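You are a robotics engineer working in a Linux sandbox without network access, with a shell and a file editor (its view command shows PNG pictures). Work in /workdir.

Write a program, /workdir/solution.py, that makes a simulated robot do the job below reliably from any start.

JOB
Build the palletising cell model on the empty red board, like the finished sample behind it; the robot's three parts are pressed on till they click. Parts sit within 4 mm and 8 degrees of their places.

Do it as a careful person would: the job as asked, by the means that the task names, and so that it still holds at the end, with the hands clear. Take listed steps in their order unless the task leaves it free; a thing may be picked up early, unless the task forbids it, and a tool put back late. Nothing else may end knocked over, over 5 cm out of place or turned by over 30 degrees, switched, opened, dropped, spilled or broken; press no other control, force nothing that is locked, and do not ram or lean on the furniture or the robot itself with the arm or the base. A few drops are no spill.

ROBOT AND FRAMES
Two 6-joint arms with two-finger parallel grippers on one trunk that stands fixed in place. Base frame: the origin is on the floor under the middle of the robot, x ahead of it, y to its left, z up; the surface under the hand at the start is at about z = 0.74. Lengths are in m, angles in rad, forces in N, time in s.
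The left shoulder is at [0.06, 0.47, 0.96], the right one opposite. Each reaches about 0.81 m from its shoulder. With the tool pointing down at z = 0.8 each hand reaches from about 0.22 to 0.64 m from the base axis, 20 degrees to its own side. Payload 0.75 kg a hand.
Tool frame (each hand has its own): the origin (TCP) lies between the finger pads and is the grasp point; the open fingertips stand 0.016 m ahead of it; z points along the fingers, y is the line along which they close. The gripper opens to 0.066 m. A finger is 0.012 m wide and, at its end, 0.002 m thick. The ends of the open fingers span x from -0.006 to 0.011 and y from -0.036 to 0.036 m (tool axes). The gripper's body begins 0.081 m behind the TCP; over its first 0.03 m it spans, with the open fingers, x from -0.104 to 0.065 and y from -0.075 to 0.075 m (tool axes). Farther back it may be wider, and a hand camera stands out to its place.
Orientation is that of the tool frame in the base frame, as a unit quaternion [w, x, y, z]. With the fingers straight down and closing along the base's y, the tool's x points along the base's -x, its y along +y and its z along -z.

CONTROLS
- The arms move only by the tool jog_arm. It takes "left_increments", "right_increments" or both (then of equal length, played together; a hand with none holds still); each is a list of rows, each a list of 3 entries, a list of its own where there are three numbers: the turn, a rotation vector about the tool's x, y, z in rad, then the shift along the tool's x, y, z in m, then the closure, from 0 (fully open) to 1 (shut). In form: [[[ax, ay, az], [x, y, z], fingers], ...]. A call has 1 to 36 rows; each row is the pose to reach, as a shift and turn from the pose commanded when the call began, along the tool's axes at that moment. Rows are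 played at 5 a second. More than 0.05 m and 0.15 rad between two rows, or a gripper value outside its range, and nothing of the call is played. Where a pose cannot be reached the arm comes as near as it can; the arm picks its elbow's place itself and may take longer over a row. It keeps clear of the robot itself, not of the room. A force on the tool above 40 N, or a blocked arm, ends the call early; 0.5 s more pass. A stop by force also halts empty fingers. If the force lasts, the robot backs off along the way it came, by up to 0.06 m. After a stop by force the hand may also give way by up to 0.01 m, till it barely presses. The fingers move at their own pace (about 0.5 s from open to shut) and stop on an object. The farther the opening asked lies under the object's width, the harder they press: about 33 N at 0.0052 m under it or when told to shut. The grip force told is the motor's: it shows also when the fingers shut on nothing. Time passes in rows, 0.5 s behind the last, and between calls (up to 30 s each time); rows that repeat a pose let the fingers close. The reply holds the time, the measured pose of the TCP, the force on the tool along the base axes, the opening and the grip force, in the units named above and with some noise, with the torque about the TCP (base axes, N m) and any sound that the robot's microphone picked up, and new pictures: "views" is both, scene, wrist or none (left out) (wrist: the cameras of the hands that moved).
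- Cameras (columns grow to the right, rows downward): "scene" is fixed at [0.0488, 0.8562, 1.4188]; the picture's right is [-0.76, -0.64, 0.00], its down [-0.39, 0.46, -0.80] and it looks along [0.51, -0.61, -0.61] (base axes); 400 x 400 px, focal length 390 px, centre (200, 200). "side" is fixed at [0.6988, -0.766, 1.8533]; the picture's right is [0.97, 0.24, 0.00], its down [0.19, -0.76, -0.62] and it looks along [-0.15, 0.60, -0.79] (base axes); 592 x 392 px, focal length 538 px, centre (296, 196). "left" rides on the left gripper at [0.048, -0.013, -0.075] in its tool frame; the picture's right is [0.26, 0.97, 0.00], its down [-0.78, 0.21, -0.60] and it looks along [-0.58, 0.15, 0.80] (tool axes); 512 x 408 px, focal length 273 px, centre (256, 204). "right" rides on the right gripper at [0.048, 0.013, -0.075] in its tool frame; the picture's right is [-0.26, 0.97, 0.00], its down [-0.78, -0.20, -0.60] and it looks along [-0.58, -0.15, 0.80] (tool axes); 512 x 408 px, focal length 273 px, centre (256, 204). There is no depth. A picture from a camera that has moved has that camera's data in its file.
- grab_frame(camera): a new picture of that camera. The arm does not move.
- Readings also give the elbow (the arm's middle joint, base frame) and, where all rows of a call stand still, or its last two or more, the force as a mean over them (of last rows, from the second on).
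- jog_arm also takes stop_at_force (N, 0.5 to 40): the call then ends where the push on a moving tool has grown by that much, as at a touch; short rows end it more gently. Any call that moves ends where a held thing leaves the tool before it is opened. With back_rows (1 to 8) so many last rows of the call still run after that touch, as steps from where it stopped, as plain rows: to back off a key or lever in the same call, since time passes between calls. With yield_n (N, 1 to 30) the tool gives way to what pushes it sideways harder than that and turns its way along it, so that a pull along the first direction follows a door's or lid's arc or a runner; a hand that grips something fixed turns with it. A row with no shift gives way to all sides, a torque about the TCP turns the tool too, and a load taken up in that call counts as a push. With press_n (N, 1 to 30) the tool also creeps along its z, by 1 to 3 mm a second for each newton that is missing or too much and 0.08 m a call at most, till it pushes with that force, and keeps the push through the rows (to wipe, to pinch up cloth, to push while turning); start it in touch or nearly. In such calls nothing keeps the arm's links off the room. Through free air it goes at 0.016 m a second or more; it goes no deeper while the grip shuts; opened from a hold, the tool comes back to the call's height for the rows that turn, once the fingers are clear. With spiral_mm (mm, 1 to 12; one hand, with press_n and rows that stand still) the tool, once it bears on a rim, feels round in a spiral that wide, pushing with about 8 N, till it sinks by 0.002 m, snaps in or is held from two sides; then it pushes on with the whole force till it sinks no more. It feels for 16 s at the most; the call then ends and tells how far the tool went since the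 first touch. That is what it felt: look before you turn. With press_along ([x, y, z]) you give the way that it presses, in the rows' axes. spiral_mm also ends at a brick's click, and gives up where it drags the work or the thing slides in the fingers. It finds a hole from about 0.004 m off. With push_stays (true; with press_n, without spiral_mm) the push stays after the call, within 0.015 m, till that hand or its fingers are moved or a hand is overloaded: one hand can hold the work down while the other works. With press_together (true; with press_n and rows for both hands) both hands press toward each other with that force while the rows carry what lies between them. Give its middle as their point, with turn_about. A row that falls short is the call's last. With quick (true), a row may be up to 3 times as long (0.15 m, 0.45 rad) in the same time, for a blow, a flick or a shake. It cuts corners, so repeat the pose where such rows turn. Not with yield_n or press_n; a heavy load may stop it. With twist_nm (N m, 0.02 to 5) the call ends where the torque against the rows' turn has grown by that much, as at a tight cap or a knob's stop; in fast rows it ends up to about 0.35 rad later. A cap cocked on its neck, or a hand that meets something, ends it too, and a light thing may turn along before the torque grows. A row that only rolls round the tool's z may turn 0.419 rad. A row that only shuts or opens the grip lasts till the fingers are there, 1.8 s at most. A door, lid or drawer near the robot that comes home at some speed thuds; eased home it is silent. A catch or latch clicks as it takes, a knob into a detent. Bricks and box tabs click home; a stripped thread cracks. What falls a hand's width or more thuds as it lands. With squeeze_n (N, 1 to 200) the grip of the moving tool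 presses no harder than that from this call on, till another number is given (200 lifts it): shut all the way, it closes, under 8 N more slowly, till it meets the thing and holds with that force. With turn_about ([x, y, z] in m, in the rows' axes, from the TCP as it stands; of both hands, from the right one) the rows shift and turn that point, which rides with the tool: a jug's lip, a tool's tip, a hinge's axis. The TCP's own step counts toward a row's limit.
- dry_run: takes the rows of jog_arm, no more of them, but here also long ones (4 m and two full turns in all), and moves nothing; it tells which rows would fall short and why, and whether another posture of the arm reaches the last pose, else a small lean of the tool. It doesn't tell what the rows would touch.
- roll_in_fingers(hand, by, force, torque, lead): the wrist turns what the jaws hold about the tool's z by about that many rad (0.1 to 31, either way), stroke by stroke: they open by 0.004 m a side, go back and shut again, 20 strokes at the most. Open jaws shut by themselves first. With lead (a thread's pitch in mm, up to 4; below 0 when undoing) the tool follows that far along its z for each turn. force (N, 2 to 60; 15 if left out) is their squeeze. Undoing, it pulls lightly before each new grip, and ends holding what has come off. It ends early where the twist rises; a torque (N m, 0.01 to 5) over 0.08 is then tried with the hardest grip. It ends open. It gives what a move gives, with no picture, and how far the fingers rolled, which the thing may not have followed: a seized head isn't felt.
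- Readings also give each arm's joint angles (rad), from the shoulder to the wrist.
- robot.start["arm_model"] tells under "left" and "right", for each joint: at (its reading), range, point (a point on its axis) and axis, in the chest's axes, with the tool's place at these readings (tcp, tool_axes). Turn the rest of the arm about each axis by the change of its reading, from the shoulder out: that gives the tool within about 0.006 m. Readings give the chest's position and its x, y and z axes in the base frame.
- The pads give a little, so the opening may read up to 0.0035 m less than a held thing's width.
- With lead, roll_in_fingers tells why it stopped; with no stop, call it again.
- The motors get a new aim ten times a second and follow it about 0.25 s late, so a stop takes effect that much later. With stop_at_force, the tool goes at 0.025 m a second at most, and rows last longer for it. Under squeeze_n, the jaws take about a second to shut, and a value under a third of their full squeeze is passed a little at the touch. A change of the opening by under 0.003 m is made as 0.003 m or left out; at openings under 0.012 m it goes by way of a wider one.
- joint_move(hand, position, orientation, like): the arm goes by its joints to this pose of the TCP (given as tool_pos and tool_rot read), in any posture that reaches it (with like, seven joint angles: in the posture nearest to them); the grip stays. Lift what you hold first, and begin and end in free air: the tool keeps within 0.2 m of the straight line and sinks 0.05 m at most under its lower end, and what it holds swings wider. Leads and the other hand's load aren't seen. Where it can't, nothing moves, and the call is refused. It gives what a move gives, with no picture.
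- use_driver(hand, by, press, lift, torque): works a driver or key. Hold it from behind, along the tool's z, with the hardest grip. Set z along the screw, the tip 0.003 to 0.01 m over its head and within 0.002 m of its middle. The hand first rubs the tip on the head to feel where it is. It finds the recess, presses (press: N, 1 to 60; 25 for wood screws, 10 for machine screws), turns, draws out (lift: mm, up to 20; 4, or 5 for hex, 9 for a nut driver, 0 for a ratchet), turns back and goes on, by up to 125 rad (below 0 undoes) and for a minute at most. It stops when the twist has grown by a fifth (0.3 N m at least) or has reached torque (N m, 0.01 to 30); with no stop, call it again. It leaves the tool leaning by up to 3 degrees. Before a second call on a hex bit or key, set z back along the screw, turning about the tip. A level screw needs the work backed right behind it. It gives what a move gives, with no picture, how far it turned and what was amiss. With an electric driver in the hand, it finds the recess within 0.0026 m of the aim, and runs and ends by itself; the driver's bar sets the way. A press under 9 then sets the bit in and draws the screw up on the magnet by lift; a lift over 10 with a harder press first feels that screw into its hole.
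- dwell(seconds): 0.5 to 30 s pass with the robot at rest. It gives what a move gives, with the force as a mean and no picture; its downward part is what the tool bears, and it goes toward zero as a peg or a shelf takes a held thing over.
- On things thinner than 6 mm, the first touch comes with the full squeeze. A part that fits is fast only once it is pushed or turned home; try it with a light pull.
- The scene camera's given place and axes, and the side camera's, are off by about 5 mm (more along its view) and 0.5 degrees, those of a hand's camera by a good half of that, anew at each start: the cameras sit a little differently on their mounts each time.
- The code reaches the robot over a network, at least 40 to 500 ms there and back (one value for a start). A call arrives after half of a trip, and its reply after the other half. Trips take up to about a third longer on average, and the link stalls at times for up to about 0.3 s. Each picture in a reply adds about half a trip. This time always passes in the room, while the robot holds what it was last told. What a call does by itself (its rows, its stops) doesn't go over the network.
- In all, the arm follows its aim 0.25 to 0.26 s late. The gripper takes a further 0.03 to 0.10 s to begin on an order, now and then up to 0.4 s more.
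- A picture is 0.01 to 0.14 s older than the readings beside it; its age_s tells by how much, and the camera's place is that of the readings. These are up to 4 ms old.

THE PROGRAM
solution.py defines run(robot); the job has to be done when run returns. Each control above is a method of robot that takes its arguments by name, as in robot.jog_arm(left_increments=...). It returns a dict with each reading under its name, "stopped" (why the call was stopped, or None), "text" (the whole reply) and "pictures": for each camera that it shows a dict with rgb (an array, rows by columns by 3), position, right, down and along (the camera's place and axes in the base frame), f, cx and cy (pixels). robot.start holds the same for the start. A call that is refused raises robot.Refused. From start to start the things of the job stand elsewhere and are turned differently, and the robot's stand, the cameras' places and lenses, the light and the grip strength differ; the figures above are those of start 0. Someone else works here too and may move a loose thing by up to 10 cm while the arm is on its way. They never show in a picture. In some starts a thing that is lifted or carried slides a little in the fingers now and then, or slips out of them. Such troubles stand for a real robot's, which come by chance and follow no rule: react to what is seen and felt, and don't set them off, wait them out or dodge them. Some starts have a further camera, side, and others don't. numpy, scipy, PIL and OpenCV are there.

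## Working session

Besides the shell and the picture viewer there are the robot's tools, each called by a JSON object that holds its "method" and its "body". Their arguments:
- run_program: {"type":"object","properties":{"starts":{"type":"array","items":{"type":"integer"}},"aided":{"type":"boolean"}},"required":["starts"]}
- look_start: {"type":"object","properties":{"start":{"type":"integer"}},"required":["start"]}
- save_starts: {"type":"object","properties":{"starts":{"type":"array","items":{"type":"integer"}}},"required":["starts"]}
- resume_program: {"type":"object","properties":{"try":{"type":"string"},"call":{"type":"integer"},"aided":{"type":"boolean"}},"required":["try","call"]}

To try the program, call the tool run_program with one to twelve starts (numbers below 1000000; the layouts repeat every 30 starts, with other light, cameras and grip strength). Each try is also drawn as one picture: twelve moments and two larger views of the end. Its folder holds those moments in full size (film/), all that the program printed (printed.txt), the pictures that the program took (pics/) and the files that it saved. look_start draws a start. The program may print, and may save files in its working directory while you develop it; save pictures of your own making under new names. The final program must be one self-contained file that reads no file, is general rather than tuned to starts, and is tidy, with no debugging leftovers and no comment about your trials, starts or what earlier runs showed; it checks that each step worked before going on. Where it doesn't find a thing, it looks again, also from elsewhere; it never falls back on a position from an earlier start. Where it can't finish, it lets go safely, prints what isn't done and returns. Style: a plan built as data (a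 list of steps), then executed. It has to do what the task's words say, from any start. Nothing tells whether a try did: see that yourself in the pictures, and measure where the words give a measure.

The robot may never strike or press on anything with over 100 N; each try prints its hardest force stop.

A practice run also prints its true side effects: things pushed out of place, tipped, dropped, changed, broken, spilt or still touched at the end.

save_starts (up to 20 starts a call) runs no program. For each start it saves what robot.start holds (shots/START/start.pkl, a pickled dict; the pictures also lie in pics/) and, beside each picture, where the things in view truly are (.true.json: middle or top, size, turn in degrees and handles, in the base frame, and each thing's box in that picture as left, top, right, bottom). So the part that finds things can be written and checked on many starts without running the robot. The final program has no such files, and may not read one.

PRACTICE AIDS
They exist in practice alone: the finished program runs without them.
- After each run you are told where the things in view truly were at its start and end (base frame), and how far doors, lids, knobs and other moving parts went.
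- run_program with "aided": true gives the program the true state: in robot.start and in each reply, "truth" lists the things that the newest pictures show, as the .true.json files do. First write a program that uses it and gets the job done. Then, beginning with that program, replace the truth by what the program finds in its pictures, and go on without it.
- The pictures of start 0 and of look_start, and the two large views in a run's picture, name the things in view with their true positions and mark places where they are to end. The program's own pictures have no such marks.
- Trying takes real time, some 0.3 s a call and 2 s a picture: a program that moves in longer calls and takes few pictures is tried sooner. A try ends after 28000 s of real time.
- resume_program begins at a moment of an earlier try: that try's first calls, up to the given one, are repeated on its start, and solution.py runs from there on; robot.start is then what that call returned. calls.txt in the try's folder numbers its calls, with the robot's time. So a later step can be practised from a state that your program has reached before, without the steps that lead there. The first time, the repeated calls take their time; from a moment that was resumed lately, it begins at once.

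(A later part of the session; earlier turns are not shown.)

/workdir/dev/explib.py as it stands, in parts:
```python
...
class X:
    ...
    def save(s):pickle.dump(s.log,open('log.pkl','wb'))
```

```bash
cd /workdir && cat src/n_hands.py
```

```text
# ---------------------------------------------------------------- handling the parts

GRIP_ERROR, EASE = 0.0032, 0.0055
HOVER, IN_LEAD, ENGAGED = 0.0045, 0.0015, 0.0048
TRIES = 6


class Place(namedtuple("Place", "support seat depth clicks aside", defaults=(0.0, False, np.zeros(3)))):
    """Where a part is to be set down: a pose on a support (or on the table), in a socket of that depth."""

    def goal(self, height=0.0):
        return shifted(self.support.pose @ self.seat if self.support else self.seat, height * Z)

    @property
    def away(self):
        """The step to the side from which the part comes, to keep off its neighbours."""
        return self.support.pose[:3, :3] @ self.aside if self.support else 0 * Z

    def tool(self, thing, height):
        """The tool's pose with the part at that height; it leans away from its neighbours."""
        goal = shifted(self.goal(height), 0.05 * self.away)
        return turned_about(goal, goal[:3, 3], 2 * DEG * np.cross(Z, unit(self.away))) @ inv(thing.local)

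    def height_of(self, thing):
        return (thing.pose - self.goal())[2, 3]

    def holds(self, thing, distance, angle):
        """Whether the thing is within that distance and angle of this place."""
        kind, T = thing.kind, self.goal()
        R = T[:3, :3].T @ thing.pose[:3, :3]
        turn = math.acos(min(1, R[2, 2])) if kind.round else min(norm(rotvec(R @ spin[:3, :3])) for spin in kind.spins)
        return turn < angle and norm((thing.pose[:3, 3] - T[:3, 3]) * [1, 1, 0.7]) < distance


def hold_on(thing):
    return Hold(thing.parent, inv(thing.local), thing.parent.span, 0.0)


def way_out(tool):
    """The way in which open fingers leave a part: between straight back and straight up."""
    return unit(Z - tool[2, 1] * tool[:3, 1] - tool[:3, 2])


class Hands:
    """Picks parts up, passes them over and puts them in place, checking each move."""

    def __init__(self, world, scout):
        self.world, self.scout = world, scout

    def see(self, arm, thing):
        return self.scout.expect(self.world.look(arm), thing)

    def has_room(self, arm, tool, width, thing):
        """Whether the hand can take or leave the thing with the tool at that pose."""
        return hold_costs(arm, tool[None], np.array([width]), self.world.relief([thing]), True)[0] < np.inf

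    def shut_on(self, thing, hold, tool=None):
        """Brings the open fingers round the part (or to that pose of the tool) and shuts them."""
        arm, tool = hold.arm, thing.pose @ hold.tool if tool is None else tool
        arm.settle(tool, 0.001, step=0.008)
        if norm(apply(tool, PAD) - apply(arm.pose, PAD)) > 0.004:
            raise Trouble("something is in the fingers' way")
        arm.grip(0)
        if not hold.width * (1 if hold.askew is None else 0.3) - GRIP_ERROR < arm.span < hold.width + GRIP_ERROR:
            raise Trouble(f"the fingers did not close on the {thing.kind.name} as they should")
        self.take(arm, thing, apply(hold.tool, PAD))
        if hold.askew is not None:
            pad, turn = apply(arm.pose, PAD), arm.pose[:3, :3] @ hold.askew
            thing.loosen(spread([1 * DEG, 1 * DEG, 3 * DEG], [2 * MM, 2 * MM, 0.3 * MM], pivot=pad - thing.pose[:3, 3]))
            thing.or_else = [turned_about(thing.pose, pad, share * turn) for share in (0.33, 0.67, 1)]
            self.world.sight(thing, self.world.look(arm), True)
            thing.or_else = []

    def take(self, arm, thing, pinched):
        """The part rides with the hand from now on; the fingers have drawn its pinched point to their middle."""
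        tool, point = arm.pose, apply(thing.pose, pinched)
        thing.attach(arm)
        thing.fallen = True
        thing.loosen(spread(0.8 * DEG, [0.5 * MM, 2 * MM, 0.5 * MM], tool[:3, :3], point - thing.pose[:3, 3]))
        across_pads = tool[:3, 1] @ (slopes_at(thing, point) - slopes_at(arm, point))[3:]
        weight = np.array([[(0.3 * MM) ** -2]])
        self.world.belief.learn(across_pads[None], weight, weight[0] * (tool[:3, 1] @ (tool[:3, 3] - point)))

    def let_go(self, arm, away=None, distance=0.022):
        """Opens the fingers a little and draws them off."""
        if arm.closure == 1:
            arm.grip(opening_for(arm.span))
        arm.glide(shifted(arm.pose, distance * (way_out(arm.pose) if away is None else away)), 0.008, False)

    def pick(self, thing, hold):
        arm, world, rack = hold.arm, self.world, thing.parent

        def before():
            tool = thing.pose @ hold.tool
            return shifted(tool, 0.018 * way_out(tool))

        Mover(world, arm).rise()
        arm.grip(FULL_OPENING)
        Mover(world, arm).approach(before(), 0.025)
        view = world.look(arm)
        seen = self.scout.expect(view, thing)
        if seen is False:
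            seen = self.scout.confirm(thing, [arm.other])
        self.scout.check_round(view, thing.middle, [thing, rack])
        if not self.has_room(arm, thing.pose @ hold.tool, hold.width, thing):
            raise Trouble(f"there is no room to take the {thing.kind.name} that way")
        arm.grip(opening_for(hold.width))
        arm.come(before(), 0.002)
        if not (self.see(arm, thing) or seen):
            self.scout.confirm(thing, [arm.other])
        try:
            arm.settle(before(), 0.003)
            self.shut_on(thing, hold)
        except Trouble:
            thing.disturb(2 * DEG, 2 * MM)
            self.let_go(arm)
            raise
        arm.glide(shifted(arm.pose, 0.02 * Z), 0.003, False)
        if rack:
            rack.disturb(0.5 * DEG, 0.7 * MM)
        Mover(world, arm).rise()
        self.check_grip(thing)

    def check_grip(self, thing, view=None):
        """Makes sure how the part lies in the fingers; if the hand's own camera finds it amiss, the other one looks."""
        world, scout = self.world, self.scout
        if scout.expect(view or world.look(thing.parent), thing) is False and not any(
                scout.expect(view, thing) for view in scout.views_of(thing, [thing.parent.other], 2)):
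            raise Trouble(f"the {thing.kind.name} does not show where the hand should hold it")

    def hand_over(self, thing, meeting):
        world, giver, hold = self.world, thing.parent, meeting.taker
        taker, mover = hold.arm, Mover(self.world, thing.parent)

        def before(distance):
            return thing.pose @ hold.tool @ pose(p=-distance * Z)

        mover.travel(mover.joints(meeting.giver_pose))
        seen = self.see(giver, thing)
        Mover(world, taker).rise()
        taker.grip(FULL_OPENING)
        mover = Mover(world, taker)
        mover.travel(mover.joints(before(0.06)))
        thing.disturbed = True
        if not (self.see(taker, thing) or seen):
            raise Trouble(f"the {thing.kind.name} does not show where the hand should hold it")
        if hands_apart(inv(thing.local), giver.width, hold.tool, hold.width) < 0.01:
            raise Trouble(f"the {thing.kind.name} has slid, and leaves no room for the other hand")
        try:
            taker.grip(opening_for(hold.width))
            taker.settle(before(0.045), 0.003)
            taker.settle(before(0.02), 0.002)
            self.see(taker, thing)
            taker.settle(before(0.02), 0.003)
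            self.shut_on(thing, hold)
        except Trouble:
            self.let_go(taker, -taker.pose[:3, 2], 0.06)
            raise
        giver.rest()
        self.let_go(giver, -giver.pose[:3, 2], 0.06)
        taker.rest()
        thing.disturb(1.5 * DEG, 0.7 * MM)

    def put(self, thing, place):
        """Sets the held part down at the place, presses it on if it has to click, and lets go."""
        world, arm, eyes, grip = self.world, thing.parent, [], thing.local
        hover, aside = place.depth + HOVER, place.away
        Mover(world, arm).approach(shifted(place.tool(thing, hover), aside), 0.025)
        view = world.look(arm)
        if place.support:
            self.scout.expect(view, world.board)
        self.check_grip(thing, view)
        if place.support and not thing.way_known:
            self.scout.inspect(thing)
        self.check_hold(thing, place, grip)
        arm.come(shifted(place.tool(thing, hover + 0.003), aside), 0.002, thing.local[:3, 3])
        arm.clicked = False
        for _ in range(TRIES):
            self.line_up(thing, place, eyes, grip)
            if self.seat(thing, place, self.watchers(thing, eyes)):
                break
            arm.glide(shifted(arm.pose, (hover - place.height_of(thing)) * Z), 0.003, False)
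            thing.disturb(1 * DEG, 0.5 * MM)
        else:
            raise Trouble(f"the {thing.kind.name} does not go in")
        if thing.held:
            self.ease(thing, place)
        arm.grip(opening_for(arm.span - EASE))
        self.let_go(arm)
        Mover(world, arm).rise()
        arm.grip(FULL_OPENING)

    def check_hold(self, thing, place, grip):
        """Trouble if the part has slid so far from that grip that the hand has no room at the place any more."""
        thing.turn_right_way()
        arm, slid = thing.parent, twist_between(inv(grip), inv(thing.local))
        if (norm(slid[:3]) > 20 * DEG
                or norm(slid[3:]) > 0.006 and not self.has_room(arm, place.tool(thing, 0.002), arm.span, thing)):
            raise Trouble(f"the {thing.kind.name} does not lie in the fingers as it seemed to")

    def watch(self, arms, thing, place):
        """Looks at the part and its place from these hands; tells whether the part showed."""
        seen = False
        for arm in arms:
            view = self.world.look(arm)
            self.scout.take_bearings(view, thing)
            if place.support not in (None, self.world.board):
                self.world.sight(place.support, view)
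            seen |= bool(self.world.sight(thing, view, not seen))
        return seen

    def doubt(self, thing, place):
        """The spread of the part's foot against its place, in the level direction in which it is widest."""
        foot = thing.pose[:3, 3]
        slopes = slopes_at(thing, foot) - slopes_at(place.support, foot)
        variances, ways = np.linalg.eigh(self.world.belief.doubt(slopes[3:5]))
        return math.sqrt(max(variances[1], 0)) * np.r_[ways[:, 1], 0]

    def line_up(self, thing, place, eyes, grip):
        """Brings the part right over its place. The other hand looks on, from a new side each time."""
        world, arm, other = self.world, thing.parent, thing.parent.other
        seen, load = self.watch([arm], thing, place), thing.kind.load
        low = apply(thing.pose, load)[:, 2] < place.goal(0.04)[2, 3]
        foot = load[low] if low.any() else load
        for views in range(3):
            doubt = self.doubt(thing, place)
            sure = views and norm(doubt) < 0.45 * MM if place.depth else norm(doubt) < 0.9 * MM
            if seen and (sure or not place.support):
                break
            if not self.scout.go_to_see([other], some(apply(thing.pose, foot)), but=[thing],
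                                        dip=30 * DEG, earlier=eyes[-3:], across=unit(doubt)):
                break
            eyes.append(world.cameras[other].pose[:3, 3])
            seen |= self.watch([other], thing, place)
        if not seen and place.support:
            raise Trouble(f"the {thing.kind.name} does not show where the hand should hold it")
        for _ in range(4):
            self.check_hold(thing, place, grip)
            off = norm((thing.pose - place.goal())[:2, 3])
            arm.settle(place.tool(thing, place.depth + HOVER), 0.0007, thing.local[:3, 3], 0.004)
            if off < 0.004 or not place.support:
                return
            self.watch(self.watchers(thing, eyes), thing, place)
        raise Trouble(f"the {thing.kind.name} cannot be brought over its place")

    @staticmethod
    def watchers(thing, eyes):
        """The hands whose cameras are turned to the held part, the one that shows it better first."""
        arms = [thing.parent] + [thing.parent.other] * bool(eyes)
        return arms if thing.kind.flat else arms[::-1]

    def seat(self, thing, place, watchers):
        """Lowers the part into its place; tells whether it is home. If not, the hand still holds it."""
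        arm, hold = thing.parent, hold_on(thing)
        sunk = self.lower(thing, place)
        if place.depth:
            self.world.board.disturb(0.2 * DEG, 0.5 * MM)
        if not (arm.clicked or place.clicks and sunk > ENGAGED):
            if place.depth and sunk < (IN_LEAD if thing.kind.stands and place.support is self.world.board else ENGAGED):
                return False
            self.ease(thing, place)
            leeway = 0.0042 if place.clicks else max(0.0022, 0.3 * place.depth)
            seen = place.support and self.watch(watchers, thing, place)
            home = not place.support or seen and place.holds(thing, leeway, 6 * DEG)
            if home and not place.clicks:
                return True
            slid = apply(inv(arm.pose) @ thing.pose @ hold.tool, PAD) - PAD
            try:
                self.shut_on(thing, hold, None if home else arm.pose @ pose(p=slid * [1, 0, 1]))
            except Trouble:
                if not seen:
                    self.world.lose(thing)
                raise
            if not home:
                return False
        return self.press(thing, place)

    def lower(self, thing, place):
        """Lowers the held part gently as far as it goes; tells how deep it is in the socket."""
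        arm, stalls = thing.parent, 0
        if not place.depth:
            arm.settle(place.tool(thing, 0.001), 0.0007, thing.local[:3, 3], 0.002)
        while stalls < 2 and place.depth and place.height_of(thing) > 0.0022 and not arm.clicked:
            height = place.height_of(thing)
            arm.glide(place.tool(thing, max(min(height, place.depth + 0.001) - 0.0055, 0)), 0.002, False)
            stalls += place.height_of(thing) > height - 0.0015
        return place.depth - place.height_of(thing)

    def ease(self, thing, place):
        """Takes the push off and parts the fingers a little, so that the part sinks home by its weight."""
        arm = thing.parent
        arm.push(arm.q, thing.pose[:3, 3], 0 * Z)
        thing.attach(None)
        arm.grip(arm.width + EASE)
        fall = max(place.height_of(thing), 0)
        thing.loosen(spread(1.5 * DEG, [1.2 * MM, 1.2 * MM, 1 * MM + fall]))
        thing.disturbed, thing.or_else = True, [shifted(thing.pose, -fall * Z)]

    def press(self, thing, place):
        """Pushes the part straight down, harder and harder; tells whether it clicked."""
        arm, sideways = thing.parent, np.zeros(3)
        start, q = arm.pose, arm.q
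        for force in (8, 16, 22, 27, 31, 35, 42, 55):
            q = arm.calibration.joints(shifted(start, (arm.pose - start)[2, 3] * Z), q)
            if arm.clicked or not arm.push(q, place.goal()[:3, 3], force * (sideways - Z)):
                break
            sideways += 0.25 * arm.force * [1, 1, 0] / max(force, 16)
        self.world.board.disturb(0.7 * DEG, 2 * MM)
        return arm.clicked
```

```bash
cd /workdir && cat dev/rp.py; ls runs/039_start221/pics | wc -l; awk '$2>1400 && $2<2100' runs/039_start221/calls.txt | awk '{printf "%s:%s:%s ", $1,$2,substr($4,1,4)}' | fold -w 220; cat runs/039_start221/pics/$(ls runs/039_start221/pics | grep json | sed -n 100p)
```

```text
# replay of an unlogged run's pictures with the calibration of a logged run on the same start
exec(open('/workdir/dev/core.py').read())
import json,os
def piclist(run):
    return sorted([f[:-4] for f in glob.glob(f'/workdir/runs/{run}/pics/*.png') if ('left' in f or 'right' in f) and '/000_' not in f],key=lambda f:int(os.path.basename(f).split('_')[0]))
def loadpic(f):
    d=json.load(open(f+'.json'));d['rgb']=cv2.imread(f+'.png')[...,::-1].copy();return Picture(d)
def view_of(w,f):
    p=loadpic(f);arm=w.arms[f.endswith('right')];T=p.camera@inv(nominal_mount(arm.side));q=solve_joints(arm.side,T)
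    ok=((q>JOINT_LOW-.05)&(q<JOINT_HIGH+.05)).all(1);q=q[ok][0] if ok.any() else q[0]
    arm.set_reading(T,q,0.3e-3,0.01);arm.width=0.066
    w.views.append(View(p,w.cameras[arm],w.arms))
    if len(w.views)>10:w.belief.remove(w.views.pop(0))
    return w.views[-1]
562
596:1402.1:jog_ 597:1404.3:jog_ 598:1406.3:jog_ 599:1407.9:jog_ 600:1411.6:jog_ 601:1411.8:grab 602:1413.9:jog_ 603:1415.7:jog_ 604:1417.7:jog_ 605:1418.0:grab 606:1420.6:jog_ 607:1422.5:jog_ 608:1424.3:jog_ 609:1425.8:j
og_ 610:1429.0:jog_ 611:1431.0:jog_ 612:1431.3:grab 613:1435.4:jog_ 614:1438.0:jog_ 615:1440.4:jog_ 616:1440.7:grab 617:1446.0:jog_ 618:1446.3:grab 619:1449.9:jog_ 620:1453.1:jog_ 621:1453.4:grab 622:1455.9:jog_ 623:1457
.8:jog_ 624:1459.5:jog_ 625:1461.3:jog_ 626:1463.1:jog_ 627:1465.7:jog_ 628:1467.9:jog_ 629:1469.5:jog_ 630:1471.1:jog_ 631:1471.4:grab 632:1475.7:grab 633:1477.9:jog_ 634:1480.1:jog_ 635:1482.2:jog_ 636:1483.7:jog_ 637:
1487.9:jog_ 638:1488.2:grab 639:1490.2:jog_ 640:1492.5:jog_ 641:1494.3:jog_ 642:1496.1:jog_ 643:1496.4:grab 644:1498.8:jog_ 645:1500.4:jog_ 646:1503.4:jog_ 647:1505.4:jog_ 648:1505.7:grab 649:1513.1:jog_ 650:1516.0:jog_ 
651:1520.2:jog_ 652:1523.4:jog_ 653:1523.7:grab 654:1528.3:jog_ 655:1529.5:join 656:1531.2:jog_ 657:1534.5:jog_ 658:1536.3:jog_ 659:1536.6:grab 660:1540.1:join 661:1541.4:join 662:1542.8:join 663:1544.2:jog_ 664:1544.5:g
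rab 665:1549.8:jog_ 666:1550.1:grab 667:1554.8:jog_ 668:1555.1:grab 669:1561.7:jog_ 670:1562.0:grab 671:1572.3:jog_ 672:1573.5:jog_ 673:1573.8:grab 674:1578.1:jog_ 675:1578.3:grab 676:1582.2:jog_ 677:1588.4:jog_ 678:1591
.0:jog_ 679:1591.3:grab 680:1600.2:jog_ 681:1600.5:grab 682:1608.3:jog_ 683:1612.0:jog_ 684:1614.1:jog_ 685:1614.4:grab 686:1625.3:jog_ 687:1627.3:jog_ 688:1631.1:jog_ 689:1633.1:jog_ 690:1633.3:grab 691:1637.4:jog_ 692:
1642.2:jog_ 693:1644.0:jog_ 694:1644.3:grab 695:1649.9:jog_ 696:1654.1:jog_ 697:1656.3:jog_ 698:1656.6:grab 699:1666.8:jog_ 700:1667.1:grab 701:1680.4:jog_ 702:1685.0:jog_ 703:1687.2:jog_ 704:1687.4:grab 705:1698.6:jog_ 
706:1703.0:jog_ 707:1705.6:jog_ 708:1705.8:grab 709:1713.4:jog_ 710:1713.7:grab 711:1720.2:jog_ 712:1720.5:grab 713:1728.5:jog_ 714:1728.8:grab 715:1735.2:jog_ 716:1735.5:grab 717:1742.6:jog_ 718:1745.3:jog_ 719:1751.7:j
og_ 720:1754.1:jog_ 721:1754.4:grab 722:1765.7:jog_ 723:1769.0:jog_ 724:1770.7:jog_ 725:1770.9:grab 726:1780.4:jog_ 727:1780.6:grab 728:1784.5:jog_ 729:1792.6:jog_ 730:1795.4:jog_ 731:1795.7:grab 732:1805.3:jog_ 733:1805
.6:grab 734:1812.5:jog_ 735:1812.8:grab 736:1822.9:jog_ 737:1823.9:jog_ 738:1824.2:grab 739:1827.7:jog_ 740:1832.5:jog_ 741:1834.7:jog_ 742:1834.9:grab 743:1845.7:jog_ 744:1850.1:jog_ 745:1850.3:grab 746:1852.2:jog_ 747:
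1854.6:jog_ 748:1856.4:jog_ 749:1856.7:grab 750:1859.1:jog_ 751:1860.9:jog_ 752:1862.5:jog_ 753:1865.4:jog_ 754:1867.5:jog_ 755:1867.7:grab 756:1870.8:jog_ 757:1877.8:jog_ 758:1881.0:jog_ 759:1881.3:grab 760:1886.1:jog_ 
761:1892.3:jog_ 762:1894.3:jog_ 763:1894.5:grab 764:1897.9:jog_ 765:1900.1:jog_ 766:1902.3:jog_ 767:1902.5:grab 768:1905.4:jog_ 769:1907.2:jog_ 770:1908.8:jog_ 771:1910.2:dwel 772:1911.7:jog_ 773:1914.9:jog_ 774:1916.2:d
wel 775:1923.9:jog_ 776:1925.9:jog_ 777:1929.9:jog_ 778:1932.2:jog_ 779:1932.4:grab 780:1937.1:jog_ 781:1937.3:grab 782:1945.5:jog_ 783:1946.9:jog_ 784:1947.2:grab 785:1949.6:jog_ 786:1951.3:jog_ 787:1953.1:jog_ 788:1955
.0:jog_ 789:1956.8:jog_ 790:1959.4:jog_ 791:1961.6:jog_ 792:1963.6:jog_ 793:1965.6:jog_ 794:1967.2:jog_ 795:1968.8:jog_ 796:1970.4:jog_ 797:1972.0:jog_ 798:1973.4:jog_ 799:1975.0:jog_ 800:1977.1:jog_ 801:1979.7:jog_ 802:
1981.2:jog_ 803:1988.6:jog_ 804:1990.8:jog_ 805:1994.2:jog_ 806:1996.3:jog_ 807:1996.6:grab 808:2002.0:jog_ 809:2006.8:jog_ 810:2009.4:jog_ 811:2009.7:grab 812:2011.5:jog_ 813:2013.9:jog_ 814:2014.2:grab 815:2016.7:jog_ 
816:2018.5:jog_ 817:2020.1:jog_ 818:2023.1:jog_ 819:2024.9:jog_ 820:2025.2:grab 821:2033.3:jog_ 822:2033.6:grab 823:2043.1:jog_ 824:2044.1:jog_ 825:2044.4:grab 826:2047.6:jog_ 827:2049.7:jog_ 828:2052.0:jog_ 829:2052.3:g
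rab 830:2055.1:jog_ 831:2056.9:jog_ 832:2058.7:jog_ 833:2060.2:jog_ 834:2061.5:dwel 835:2062.9:jog_ 836:2066.1:jog_ 837:2067.4:dwel 838:2075.4:jog_ 839:2076.4:jog_ 840:2078.5:jog_ 841:2083.7:jog_ 842:2086.3:jog_ 843:2086
.6:grab 844:2090.4:jog_ 845:2092.9:jog_ 846:2093.2:grab 847:2096.7:jog_ {"position": [0.4869, 0.3386, 0.8607], "right": [0.9659, 0.2349, 0.1089], "down": [0.2161, -0.963, 0.1613], "along": [0.1428, -0.1322, -0.9809], "f": 272.7, "cx": 256.0, "cy": 204.0, "age_s": 0.088}
```

```bash
cd /workdir && cat > dev/strip.py <<'EOF'
import sys,glob,os
from PIL import Image, ImageDraw
run,a,b=sys.argv[1],int(sys.argv[2]),int(sys.argv[3]); C=int(sys.argv[4]) if len(sys.argv)>4 else 5
fs=sorted([f for f in glob.glob(f'/workdir/runs/{run}/pics/*.png') if a<=int(os.path.basename(f).split('_')[0])<=b],key=lambda f:int(os.path.basename(f).split('_')[0]))
W=min(512,1900//C);H=W*408//512
m=Image.new('RGB',(W*C,H*((len(fs)+C-1)//C)))
for i,f in enumerate(fs):
    im=Image.open(f).convert('RGB').resize((W,H),Image.LANCZOS); ImageDraw.Draw(im).text((4,4),os.path.basename(f),fill='cyan'); m.paste(im,(i%C*W,i//C*H))
m.save('/tmp/strip.png'); print(len(fs))
EOF
python dev/strip.py 039_start221 660 730
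```

```text
16
```

View /tmp/strip.png

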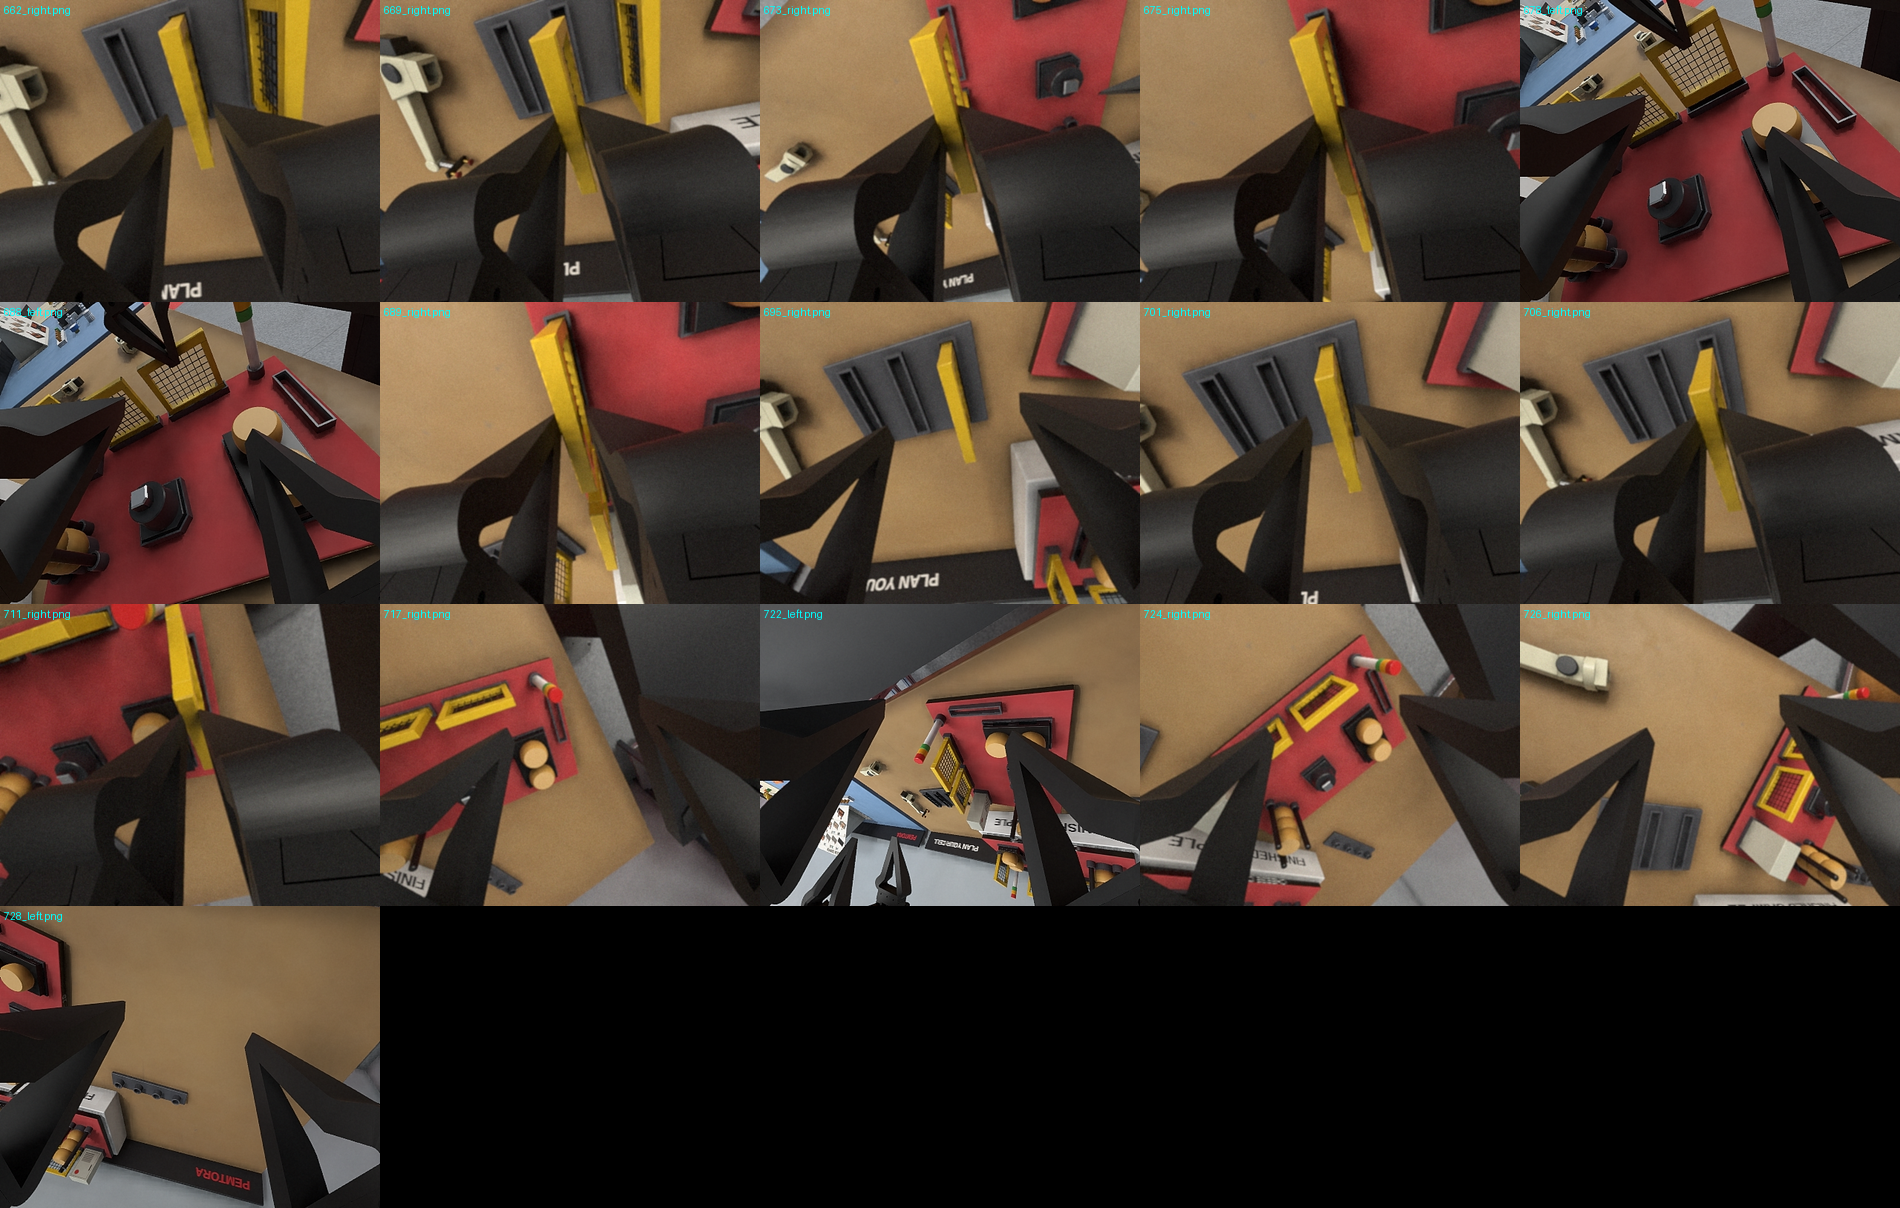

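```bash
cd /workdir && python - <<'EOF'
from PIL import Image
m=Image.new('RGB',(1536,1224))
for i,n in enumerate(['669_right','701_right','706_right','711_right']):
    m.paste(Image.open(f'runs/039_start221/pics/{n}.png').resize((768,612),Image.LANCZOS),(i%2*768,i//2*612))
m.save('/tmp/strip.png')
EOF
for n in 662 669 695 701 706 711 717; do cat runs/039_start221/pics/${n}_right.json; echo; done; cat src/h_kinds.py
```

```text
{"position": [0.5227, -0.2157, 0.9203], "right": [0.2178, 0.9756, -0.0253], "down": [0.7553, -0.1519, 0.6375], "along": [0.6182, -0.158, -0.77], "f": 272.7, "cx": 256.0, "cy": 204.0, "age_s": 0.085}
{"position": [0.5239, -0.2146, 0.9505], "right": [0.2195, 0.9753, -0.0234], "down": [0.7484, -0.1529, 0.6454], "along": [0.6259, -0.1592, -0.7635], "f": 272.7, "cx": 256.0, "cy": 204.0, "age_s": 0.082}
{"position": [0.4998, -0.1662, 0.9519], "right": [0.2247, 0.9742, -0.0215], "down": [0.7525, -0.1595, 0.639], "along": [0.6191, -0.1598, -0.769], "f": 272.7, "cx": 256.0, "cy": 204.0, "age_s": 0.088}
{"position": [0.5012, -0.1676, 0.9175], "right": [0.2194, 0.9754, -0.022], "down": [0.7501, -0.1542, 0.643], "along": [0.6239, -0.1576, -0.7655], "f": 272.7, "cx": 256.0, "cy": 204.0, "age_s": 0.079}
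{"position": [0.4998, -0.1675, 0.9543], "right": [0.2197, 0.9755, -0.0152], "down": [0.7495, -0.1588, 0.6427], "along": [0.6245, -0.1526, -0.766], "f": 272.7, "cx": 256.0, "cy": 204.0, "age_s": 0.094}
{"position": [0.2488, 0.0107, 0.9586], "right": [-0.8507, 0.5225, -0.057], "down": [0.3737, 0.6775, 0.6335], "along": [0.3697, 0.5176, -0.7717], "f": 272.7, "cx": 256.0, "cy": 204.0, "age_s": 0.102}
{"position": [0.305, -0.0791, 1.0524], "right": [-0.8236, 0.47, 0.3174], "down": [0.5668, 0.6612, 0.4915], "along": [0.0211, 0.5847, -0.811], "f": 272.7, "cx": 256.0, "cy": 204.0, "age_s": 0.09}


# ---------------------------------------------------------------- how each kind of part is held and where it goes

FINGER_ROOM = 0.014
BODY = Shape(HAND_BODY)
FINGERTIP = np.array([(8.76, 0, 15.55), (-1.18, 0, 15.55)]) * MM


def pinch(centre, closing, width, cost=0.0, floor=None, short=0.0):
    """Where the pads may hold a part (mm), and how poor a hold that is.

    A floor (its normal, and how far beyond the centre it lies) keeps the fingertips from going farther.
    A hold that stops short takes the part nearer to the fingertips.
    """
    return np.array(centre) * MM, unit(np.array(closing, float)), width * MM, cost, floor, PAD + short * MM * Z


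class Kind:
    """A kind of thing: its shape, the turns that leave it the same, how it rests and how it is held."""

    def __init__(self, name, pieces, paint, spins=1, lying=(), look_alikes=(1, 1), telling=Z, found=1, steady=1):
        """It rests upright or on the sides in lying; so many of these rests it is found in, and so many are steady.

        It looks much the same in so many turns and flips; these are told apart by looking along the telling axis.
        """
        self.name, self.paint, self.pinches, self.telling = name, PAINT[paint], PINCHES.get(name, ()), telling
        self.pieces, self.shape = pieces, Shape(pieces)
        self.spins = np.array([at(yaw=360 * i / spins) for i in range(spins)])
        self.flips = [turned_about(np.eye(4), self.shape.middle, math.pi * axis) for axis in (0 * X, X, Y, Z)]
        self.look_alikes = np.array([flip @ at(yaw=360 * i / look_alikes[0])
                                     for flip in self.flips[:look_alikes[1]] for i in range(look_alikes[0])])
        self.round, self.flat = spins > 4, self.shape.high[:, 2].max() < 0.02
        self.reversible = self.round and len(pieces) == 1
        volumes = [ConvexHull(piece).volume for piece in self.shape.pieces]
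        self.mass = np.average([piece.mean(0) for piece in self.shape.pieces], 0, volumes)
        self.rests = [self.rest_on(np.array(down, float)) for down in (-Z, *lying)]
        self.first_rests, self.steady, self.lying = self.rests[:found], self.rests[:steady], self.rests[max(steady, 1):]
        self.stands = steady > 0 and norm(self.mass[:2]) < 0.01

    def period(self, rest):
        """The turn (degrees) after which it lies as before."""
        return 360 if abs(rest[2, 2]) < 0.9 else 1 if self.round else 360 // len(self.spins)

    def rest_on(self, down):
        """The pose in which it lies on level ground, on the face of its hull nearest to that side."""
        faces = ConvexHull(self.shape.corners).equations
        faces = faces[faces[:, :3] @ down > math.cos(20 * DEG)]
        face = faces[np.argmax(faces[:, :3] @ self.mass + faces[:, 3] + 0.02 * faces[:, :3] @ down)]
        return pose(turn_onto(face[:3], -Z), (0, 0, -face[3]))

    def skin(self):
        return self.shape.skin(0.004)

    def load(self):
        return self.shape.skin(0.008)

    def span(self, tool, width):
        """How wide the part is within the sweep of fingers that open for that width (inf: the hand is in the way)."""
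        skin = apply(inv(tool), self.skin)
        x, wide, behind = skin[:, 0], np.abs(skin[:, 1]), FINGERTIP[0, 2] - skin[:, 2]
        swept = ((behind > 0) & (x < 0.009 + 0.2 * behind) & (x > -0.001 - 0.35 * behind)
                 & (wide < width / 2 + 0.012 + 0.35 * behind))
        return 2 * wide[swept].max(initial=0) if BODY.distance(skin, 0.01).min() > 0.008 else np.inf

    def grasps(self):
        """Tool poses in the part's frame at which nothing but the pads touches it, with their widths and costs."""
        found = []
        for centre, closing, width, cost, floor, pad in self.pinches:
            down = -X if abs(closing[2]) > 0.9 else unit(closing * closing[2] - Z)
            for y, angle in itertools.product((closing, -closing)[:1 if self.round else 2], range(0, 360, 10)):
                z = rot(y * angle * DEG) @ down
                R = np.array([np.cross(y, z), y, z]).T
                tool = pose(R, centre - R @ pad)
                if floor:
                    inward = floor[0] * np.sign(floor[0] @ z)
                    if inward @ z < 0.6:
                        continue
                    reached = ((apply(tool, FINGERTIP) - centre) @ inward).max()
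                    tool = shifted(tool, z * (floor[1] * MM - reached) / (inward @ z))
                if self.span(tool, width) < width + 0.0018:
                    found.append((tool, width, cost))
        return found


def spokes(z, width, cost=0.0):
    return [pinch((0, 0, z), rot_z(a * DEG)[:, 0], width, cost) for a in range(0, 180, 15)]


BEAM = (0.982, 0, 0.191)
PINCHES = {
    "wheel": [pinch((0, 0, 13), Y, 41), pinch((0, 0, 16), Y, 41, 0.5), pinch((8, 0, 12), Z, 24, 1.5),
              pinch((0, 0, 15), Y, 41, 1.5, short=5.5), pinch((0, 0, 13), Y, 41, 3, short=10)],
    "post": [*(pinch((0, 0, z), Y, 10, cost)
               for z, cost in ((95, 0.5), (88, 0.15), (70, 0), (50, 0), (30, 0.3), (12, 0.5))),
             *(pinch((0, 0, z), Y, 10, 1.5, (X, 3.2)) for z in (82, 55, 25))],
    "beacon": [*(pinch((0, 0, z), Y, 15) for z in (90, 78)), *(pinch((0, 0, z), Y, 12.2, 0.3) for z in (50, 32, 14)),
               pinch((0, 0, 82), Y, 15, 1.5, (X, 5)), pinch((0, 0, 45), Y, 12.2, 1.5, (X, 4.5))],
    "pallet": [*(pinch((0, y, z), X, 56, abs(y) / 60 + (z - 12) / 8) for y in (0, -20, 20, -38, 38) for z in (12, 15)),
               *(pinch((x, y, 7.8), Z, 16, 1.5) for x, y in ((18, 0), (0, 38)))],
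    "fence": [*(pinch((x, 0, z), Y, 9, cost) for x, z, cost in (
                  (0, 75, 0), (-18, 75, 0.1), (18, 75, 0.1), (-34, 75, 0.2), (34, 75, 0.2), (-35, 55, 0.4),
                  (35, 55, 0.4), (-35, 32, 0.5), (35, 32, 0.5), (-33, 9, 0.5), (33, 9, 0.5), (0, 8, 0.5))),
              *(pinch((35.6, 0, z), X, 6.8, 2.5, (Y, -1)) for z in (41, 59)), pinch((0, 0, 77), Z, 9.9, 3, (Y, -1))],
    "cabinet": [*(pinch((x, 0, z), Y, 32, abs(x) / 60) for x in (0, -14, 14) for z in (72, 45, 16)),
                *(pinch((0, 0, z), X, 50, 0.2) for z in (72, 45, 16))],
    "base": [*spokes(27, 39.6), *(pinch((0, 0, 43), axis, 16, 0.8) for axis in (X, Y)),
             *(pinch((0, 0, 9), axis, 46, 1.0) for axis in (X, Y))],
    "upper arm": [pinch((0, 0, 40), Y, 34, 0.2), pinch((-2, 0, 66), Y, 19.6), pinch((-4, 0, 82), Y, 19.6, 0.1),
                  pinch((-6, 0, 93), Y, 19.6, 0.3), pinch((-2.7, 0, 65), BEAM, 22.6, 0.2),
                  pinch((-5.6, 0, 80), BEAM, 22.6, 0.2), pinch((-7.9, 0, 92), BEAM, 22.6, 0.4),
                  pinch((0, 0, 6), Y, 31, 0.6), *spokes(18.3, 38.2, 0.5)[::2]],
    "forearm": [pinch((0, 0, 30.3), Y, 28.8), pinch((0, 0, 7), Y, 23.2, 0.6),
                *(pinch((x, 0, 40.5), Y, 15.4, x / 100) for x in (48, 70, 95)),
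                *(pinch((x, 0, z), (-0.03, 0, 1), width, x / 100)
                  for x, z, width in ((48, 40.2, 15.4), (70, 40.8, 14.4), (95, 41.5, 13.3)))],
}
KINDS = {kind.name: kind for kind in (
    Kind("board", BOARD, "red"),
    Kind("fence rack", FENCE_RACK, "slate", spins=2),
    Kind("rod rack", ROD_RACK, "slate", spins=2),
    Kind("wheel", WHEEL, "cheese", spins=24, lying=[X]),
    Kind("post", POST, "black", spins=24, lying=[X], steady=0),
    Kind("beacon", BEACON, "white", spins=24, lying=[X], steady=0),
    Kind("pallet", PALLET, "black", spins=2, lying=[X, Y]),
    Kind("fence", FENCE, "yellow", spins=2, lying=[Y], steady=0),
    Kind("cabinet", CABINET, "grey", lying=[X, -X, Y, -Y, Z], look_alikes=(2, 2), telling=Y, steady=5),
    Kind("base", BASE, "black", lying=[X, -X, Y, -Y], look_alikes=(4, 1)),
    Kind("upper arm", UPPER_ARM, "cream", lying=[Y, -Y, X, -X], found=3, steady=3),
    Kind("forearm", FOREARM, "cream", lying=[Y, -Y, Z], found=3, steady=3),
)}


# ---------------------------------------------------------------- the plan

# A step: the kind of part, its seat on the board, the depth of its socket, the steps that have to come first,
# whether it has to click, and the side from which it is brought.
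Step = namedtuple("Step", "name kind seat depth after clicks aside", defaults=((), False, (0, 0, 0)))
BASE_HEIGHT, UPPER_ARM_HEIGHT = 36.0, 102.0
UPPER_ARM_SEAT = at(*BASE_SEAT, DECK + BASE_HEIGHT)
FOREARM_SEAT = UPPER_ARM_SEAT @ at(-9.8, 0, UPPER_ARM_HEIGHT)
POST_SIDES = [(*(seat - MAGAZINE) * 0.3 * MM, 0) for seat in POST_SEATS]
PLAN = [
    Step("magazine wheel 1", "wheel", at(*MAGAZINE, DECK + 14), 0.0),
    Step("magazine wheel 2", "wheel", at(*MAGAZINE, DECK + 38), 0.0, ["magazine wheel 1"]),
    Step("magazine wheel 3", "wheel", at(*MAGAZINE, DECK + 62), 0.0, ["magazine wheel 2"]),
    Step("post 1", "post", at(*POST_SEATS[0], DECK), 0.014, ["magazine wheel 3"], aside=POST_SIDES[0]),
    Step("post 2", "post", at(*POST_SEATS[1], DECK), 0.014, ["magazine wheel 3"], aside=POST_SIDES[1]),
    Step("post 3", "post", at(*POST_SEATS[2], DECK), 0.014, ["magazine wheel 3"], aside=POST_SIDES[2]),
    Step("pallet", "pallet", at(*PALLET_SEAT, DECK), 0.005),
    Step("pallet wheel 1", "wheel", at(*PALLET_SEAT, DECK + 16) @ at(y=24), 0.0, ["pallet"]),
    Step("pallet wheel 2", "wheel", at(*PALLET_SEAT, DECK + 16) @ at(y=-24), 0.0, ["pallet"]),
    Step("base", "base", at(*BASE_SEAT, DECK), 0.010, clicks=True),
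    Step("beacon", "beacon", at(*BEACON_SEAT, DECK), 0.014),
    Step("cabinet", "cabinet", at(*CABINET_SEAT, DECK), 0.010),
    Step("fence 1", "fence", FENCE_SEATS[0], 0.010),
    Step("fence 2", "fence", FENCE_SEATS[1], 0.010),
    Step("fence 3", "fence", FENCE_SEATS[2], 0.010),
    Step("upper arm", "upper arm", UPPER_ARM_SEAT, 0.012, ["base"], clicks=True),
    Step("forearm", "forearm", FOREARM_SEAT, 0.012, ["upper arm", "pallet wheel 1", "pallet wheel 2"], clicks=True),
]
KINDS["sample"] = Kind("sample", moved(BOARD[:2] + PLINTH + [
    piece for step in PLAN for piece in moved(KINDS[step.kind].pieces, step.seat)], at(z=PLINTH_HEIGHT)), "red")
RACKS = {"fence rack": [("fence", slot) for slot in FENCE_RACK_SLOTS],
         "rod rack": list(zip(("post", "post", "post", "beacon"), ROD_RACK_SLOTS))}
LOOSE = ["board", "sample", *RACKS, *["wheel"] * 5, "forearm", "upper arm", "cabinet", "pallet", "base"]
```

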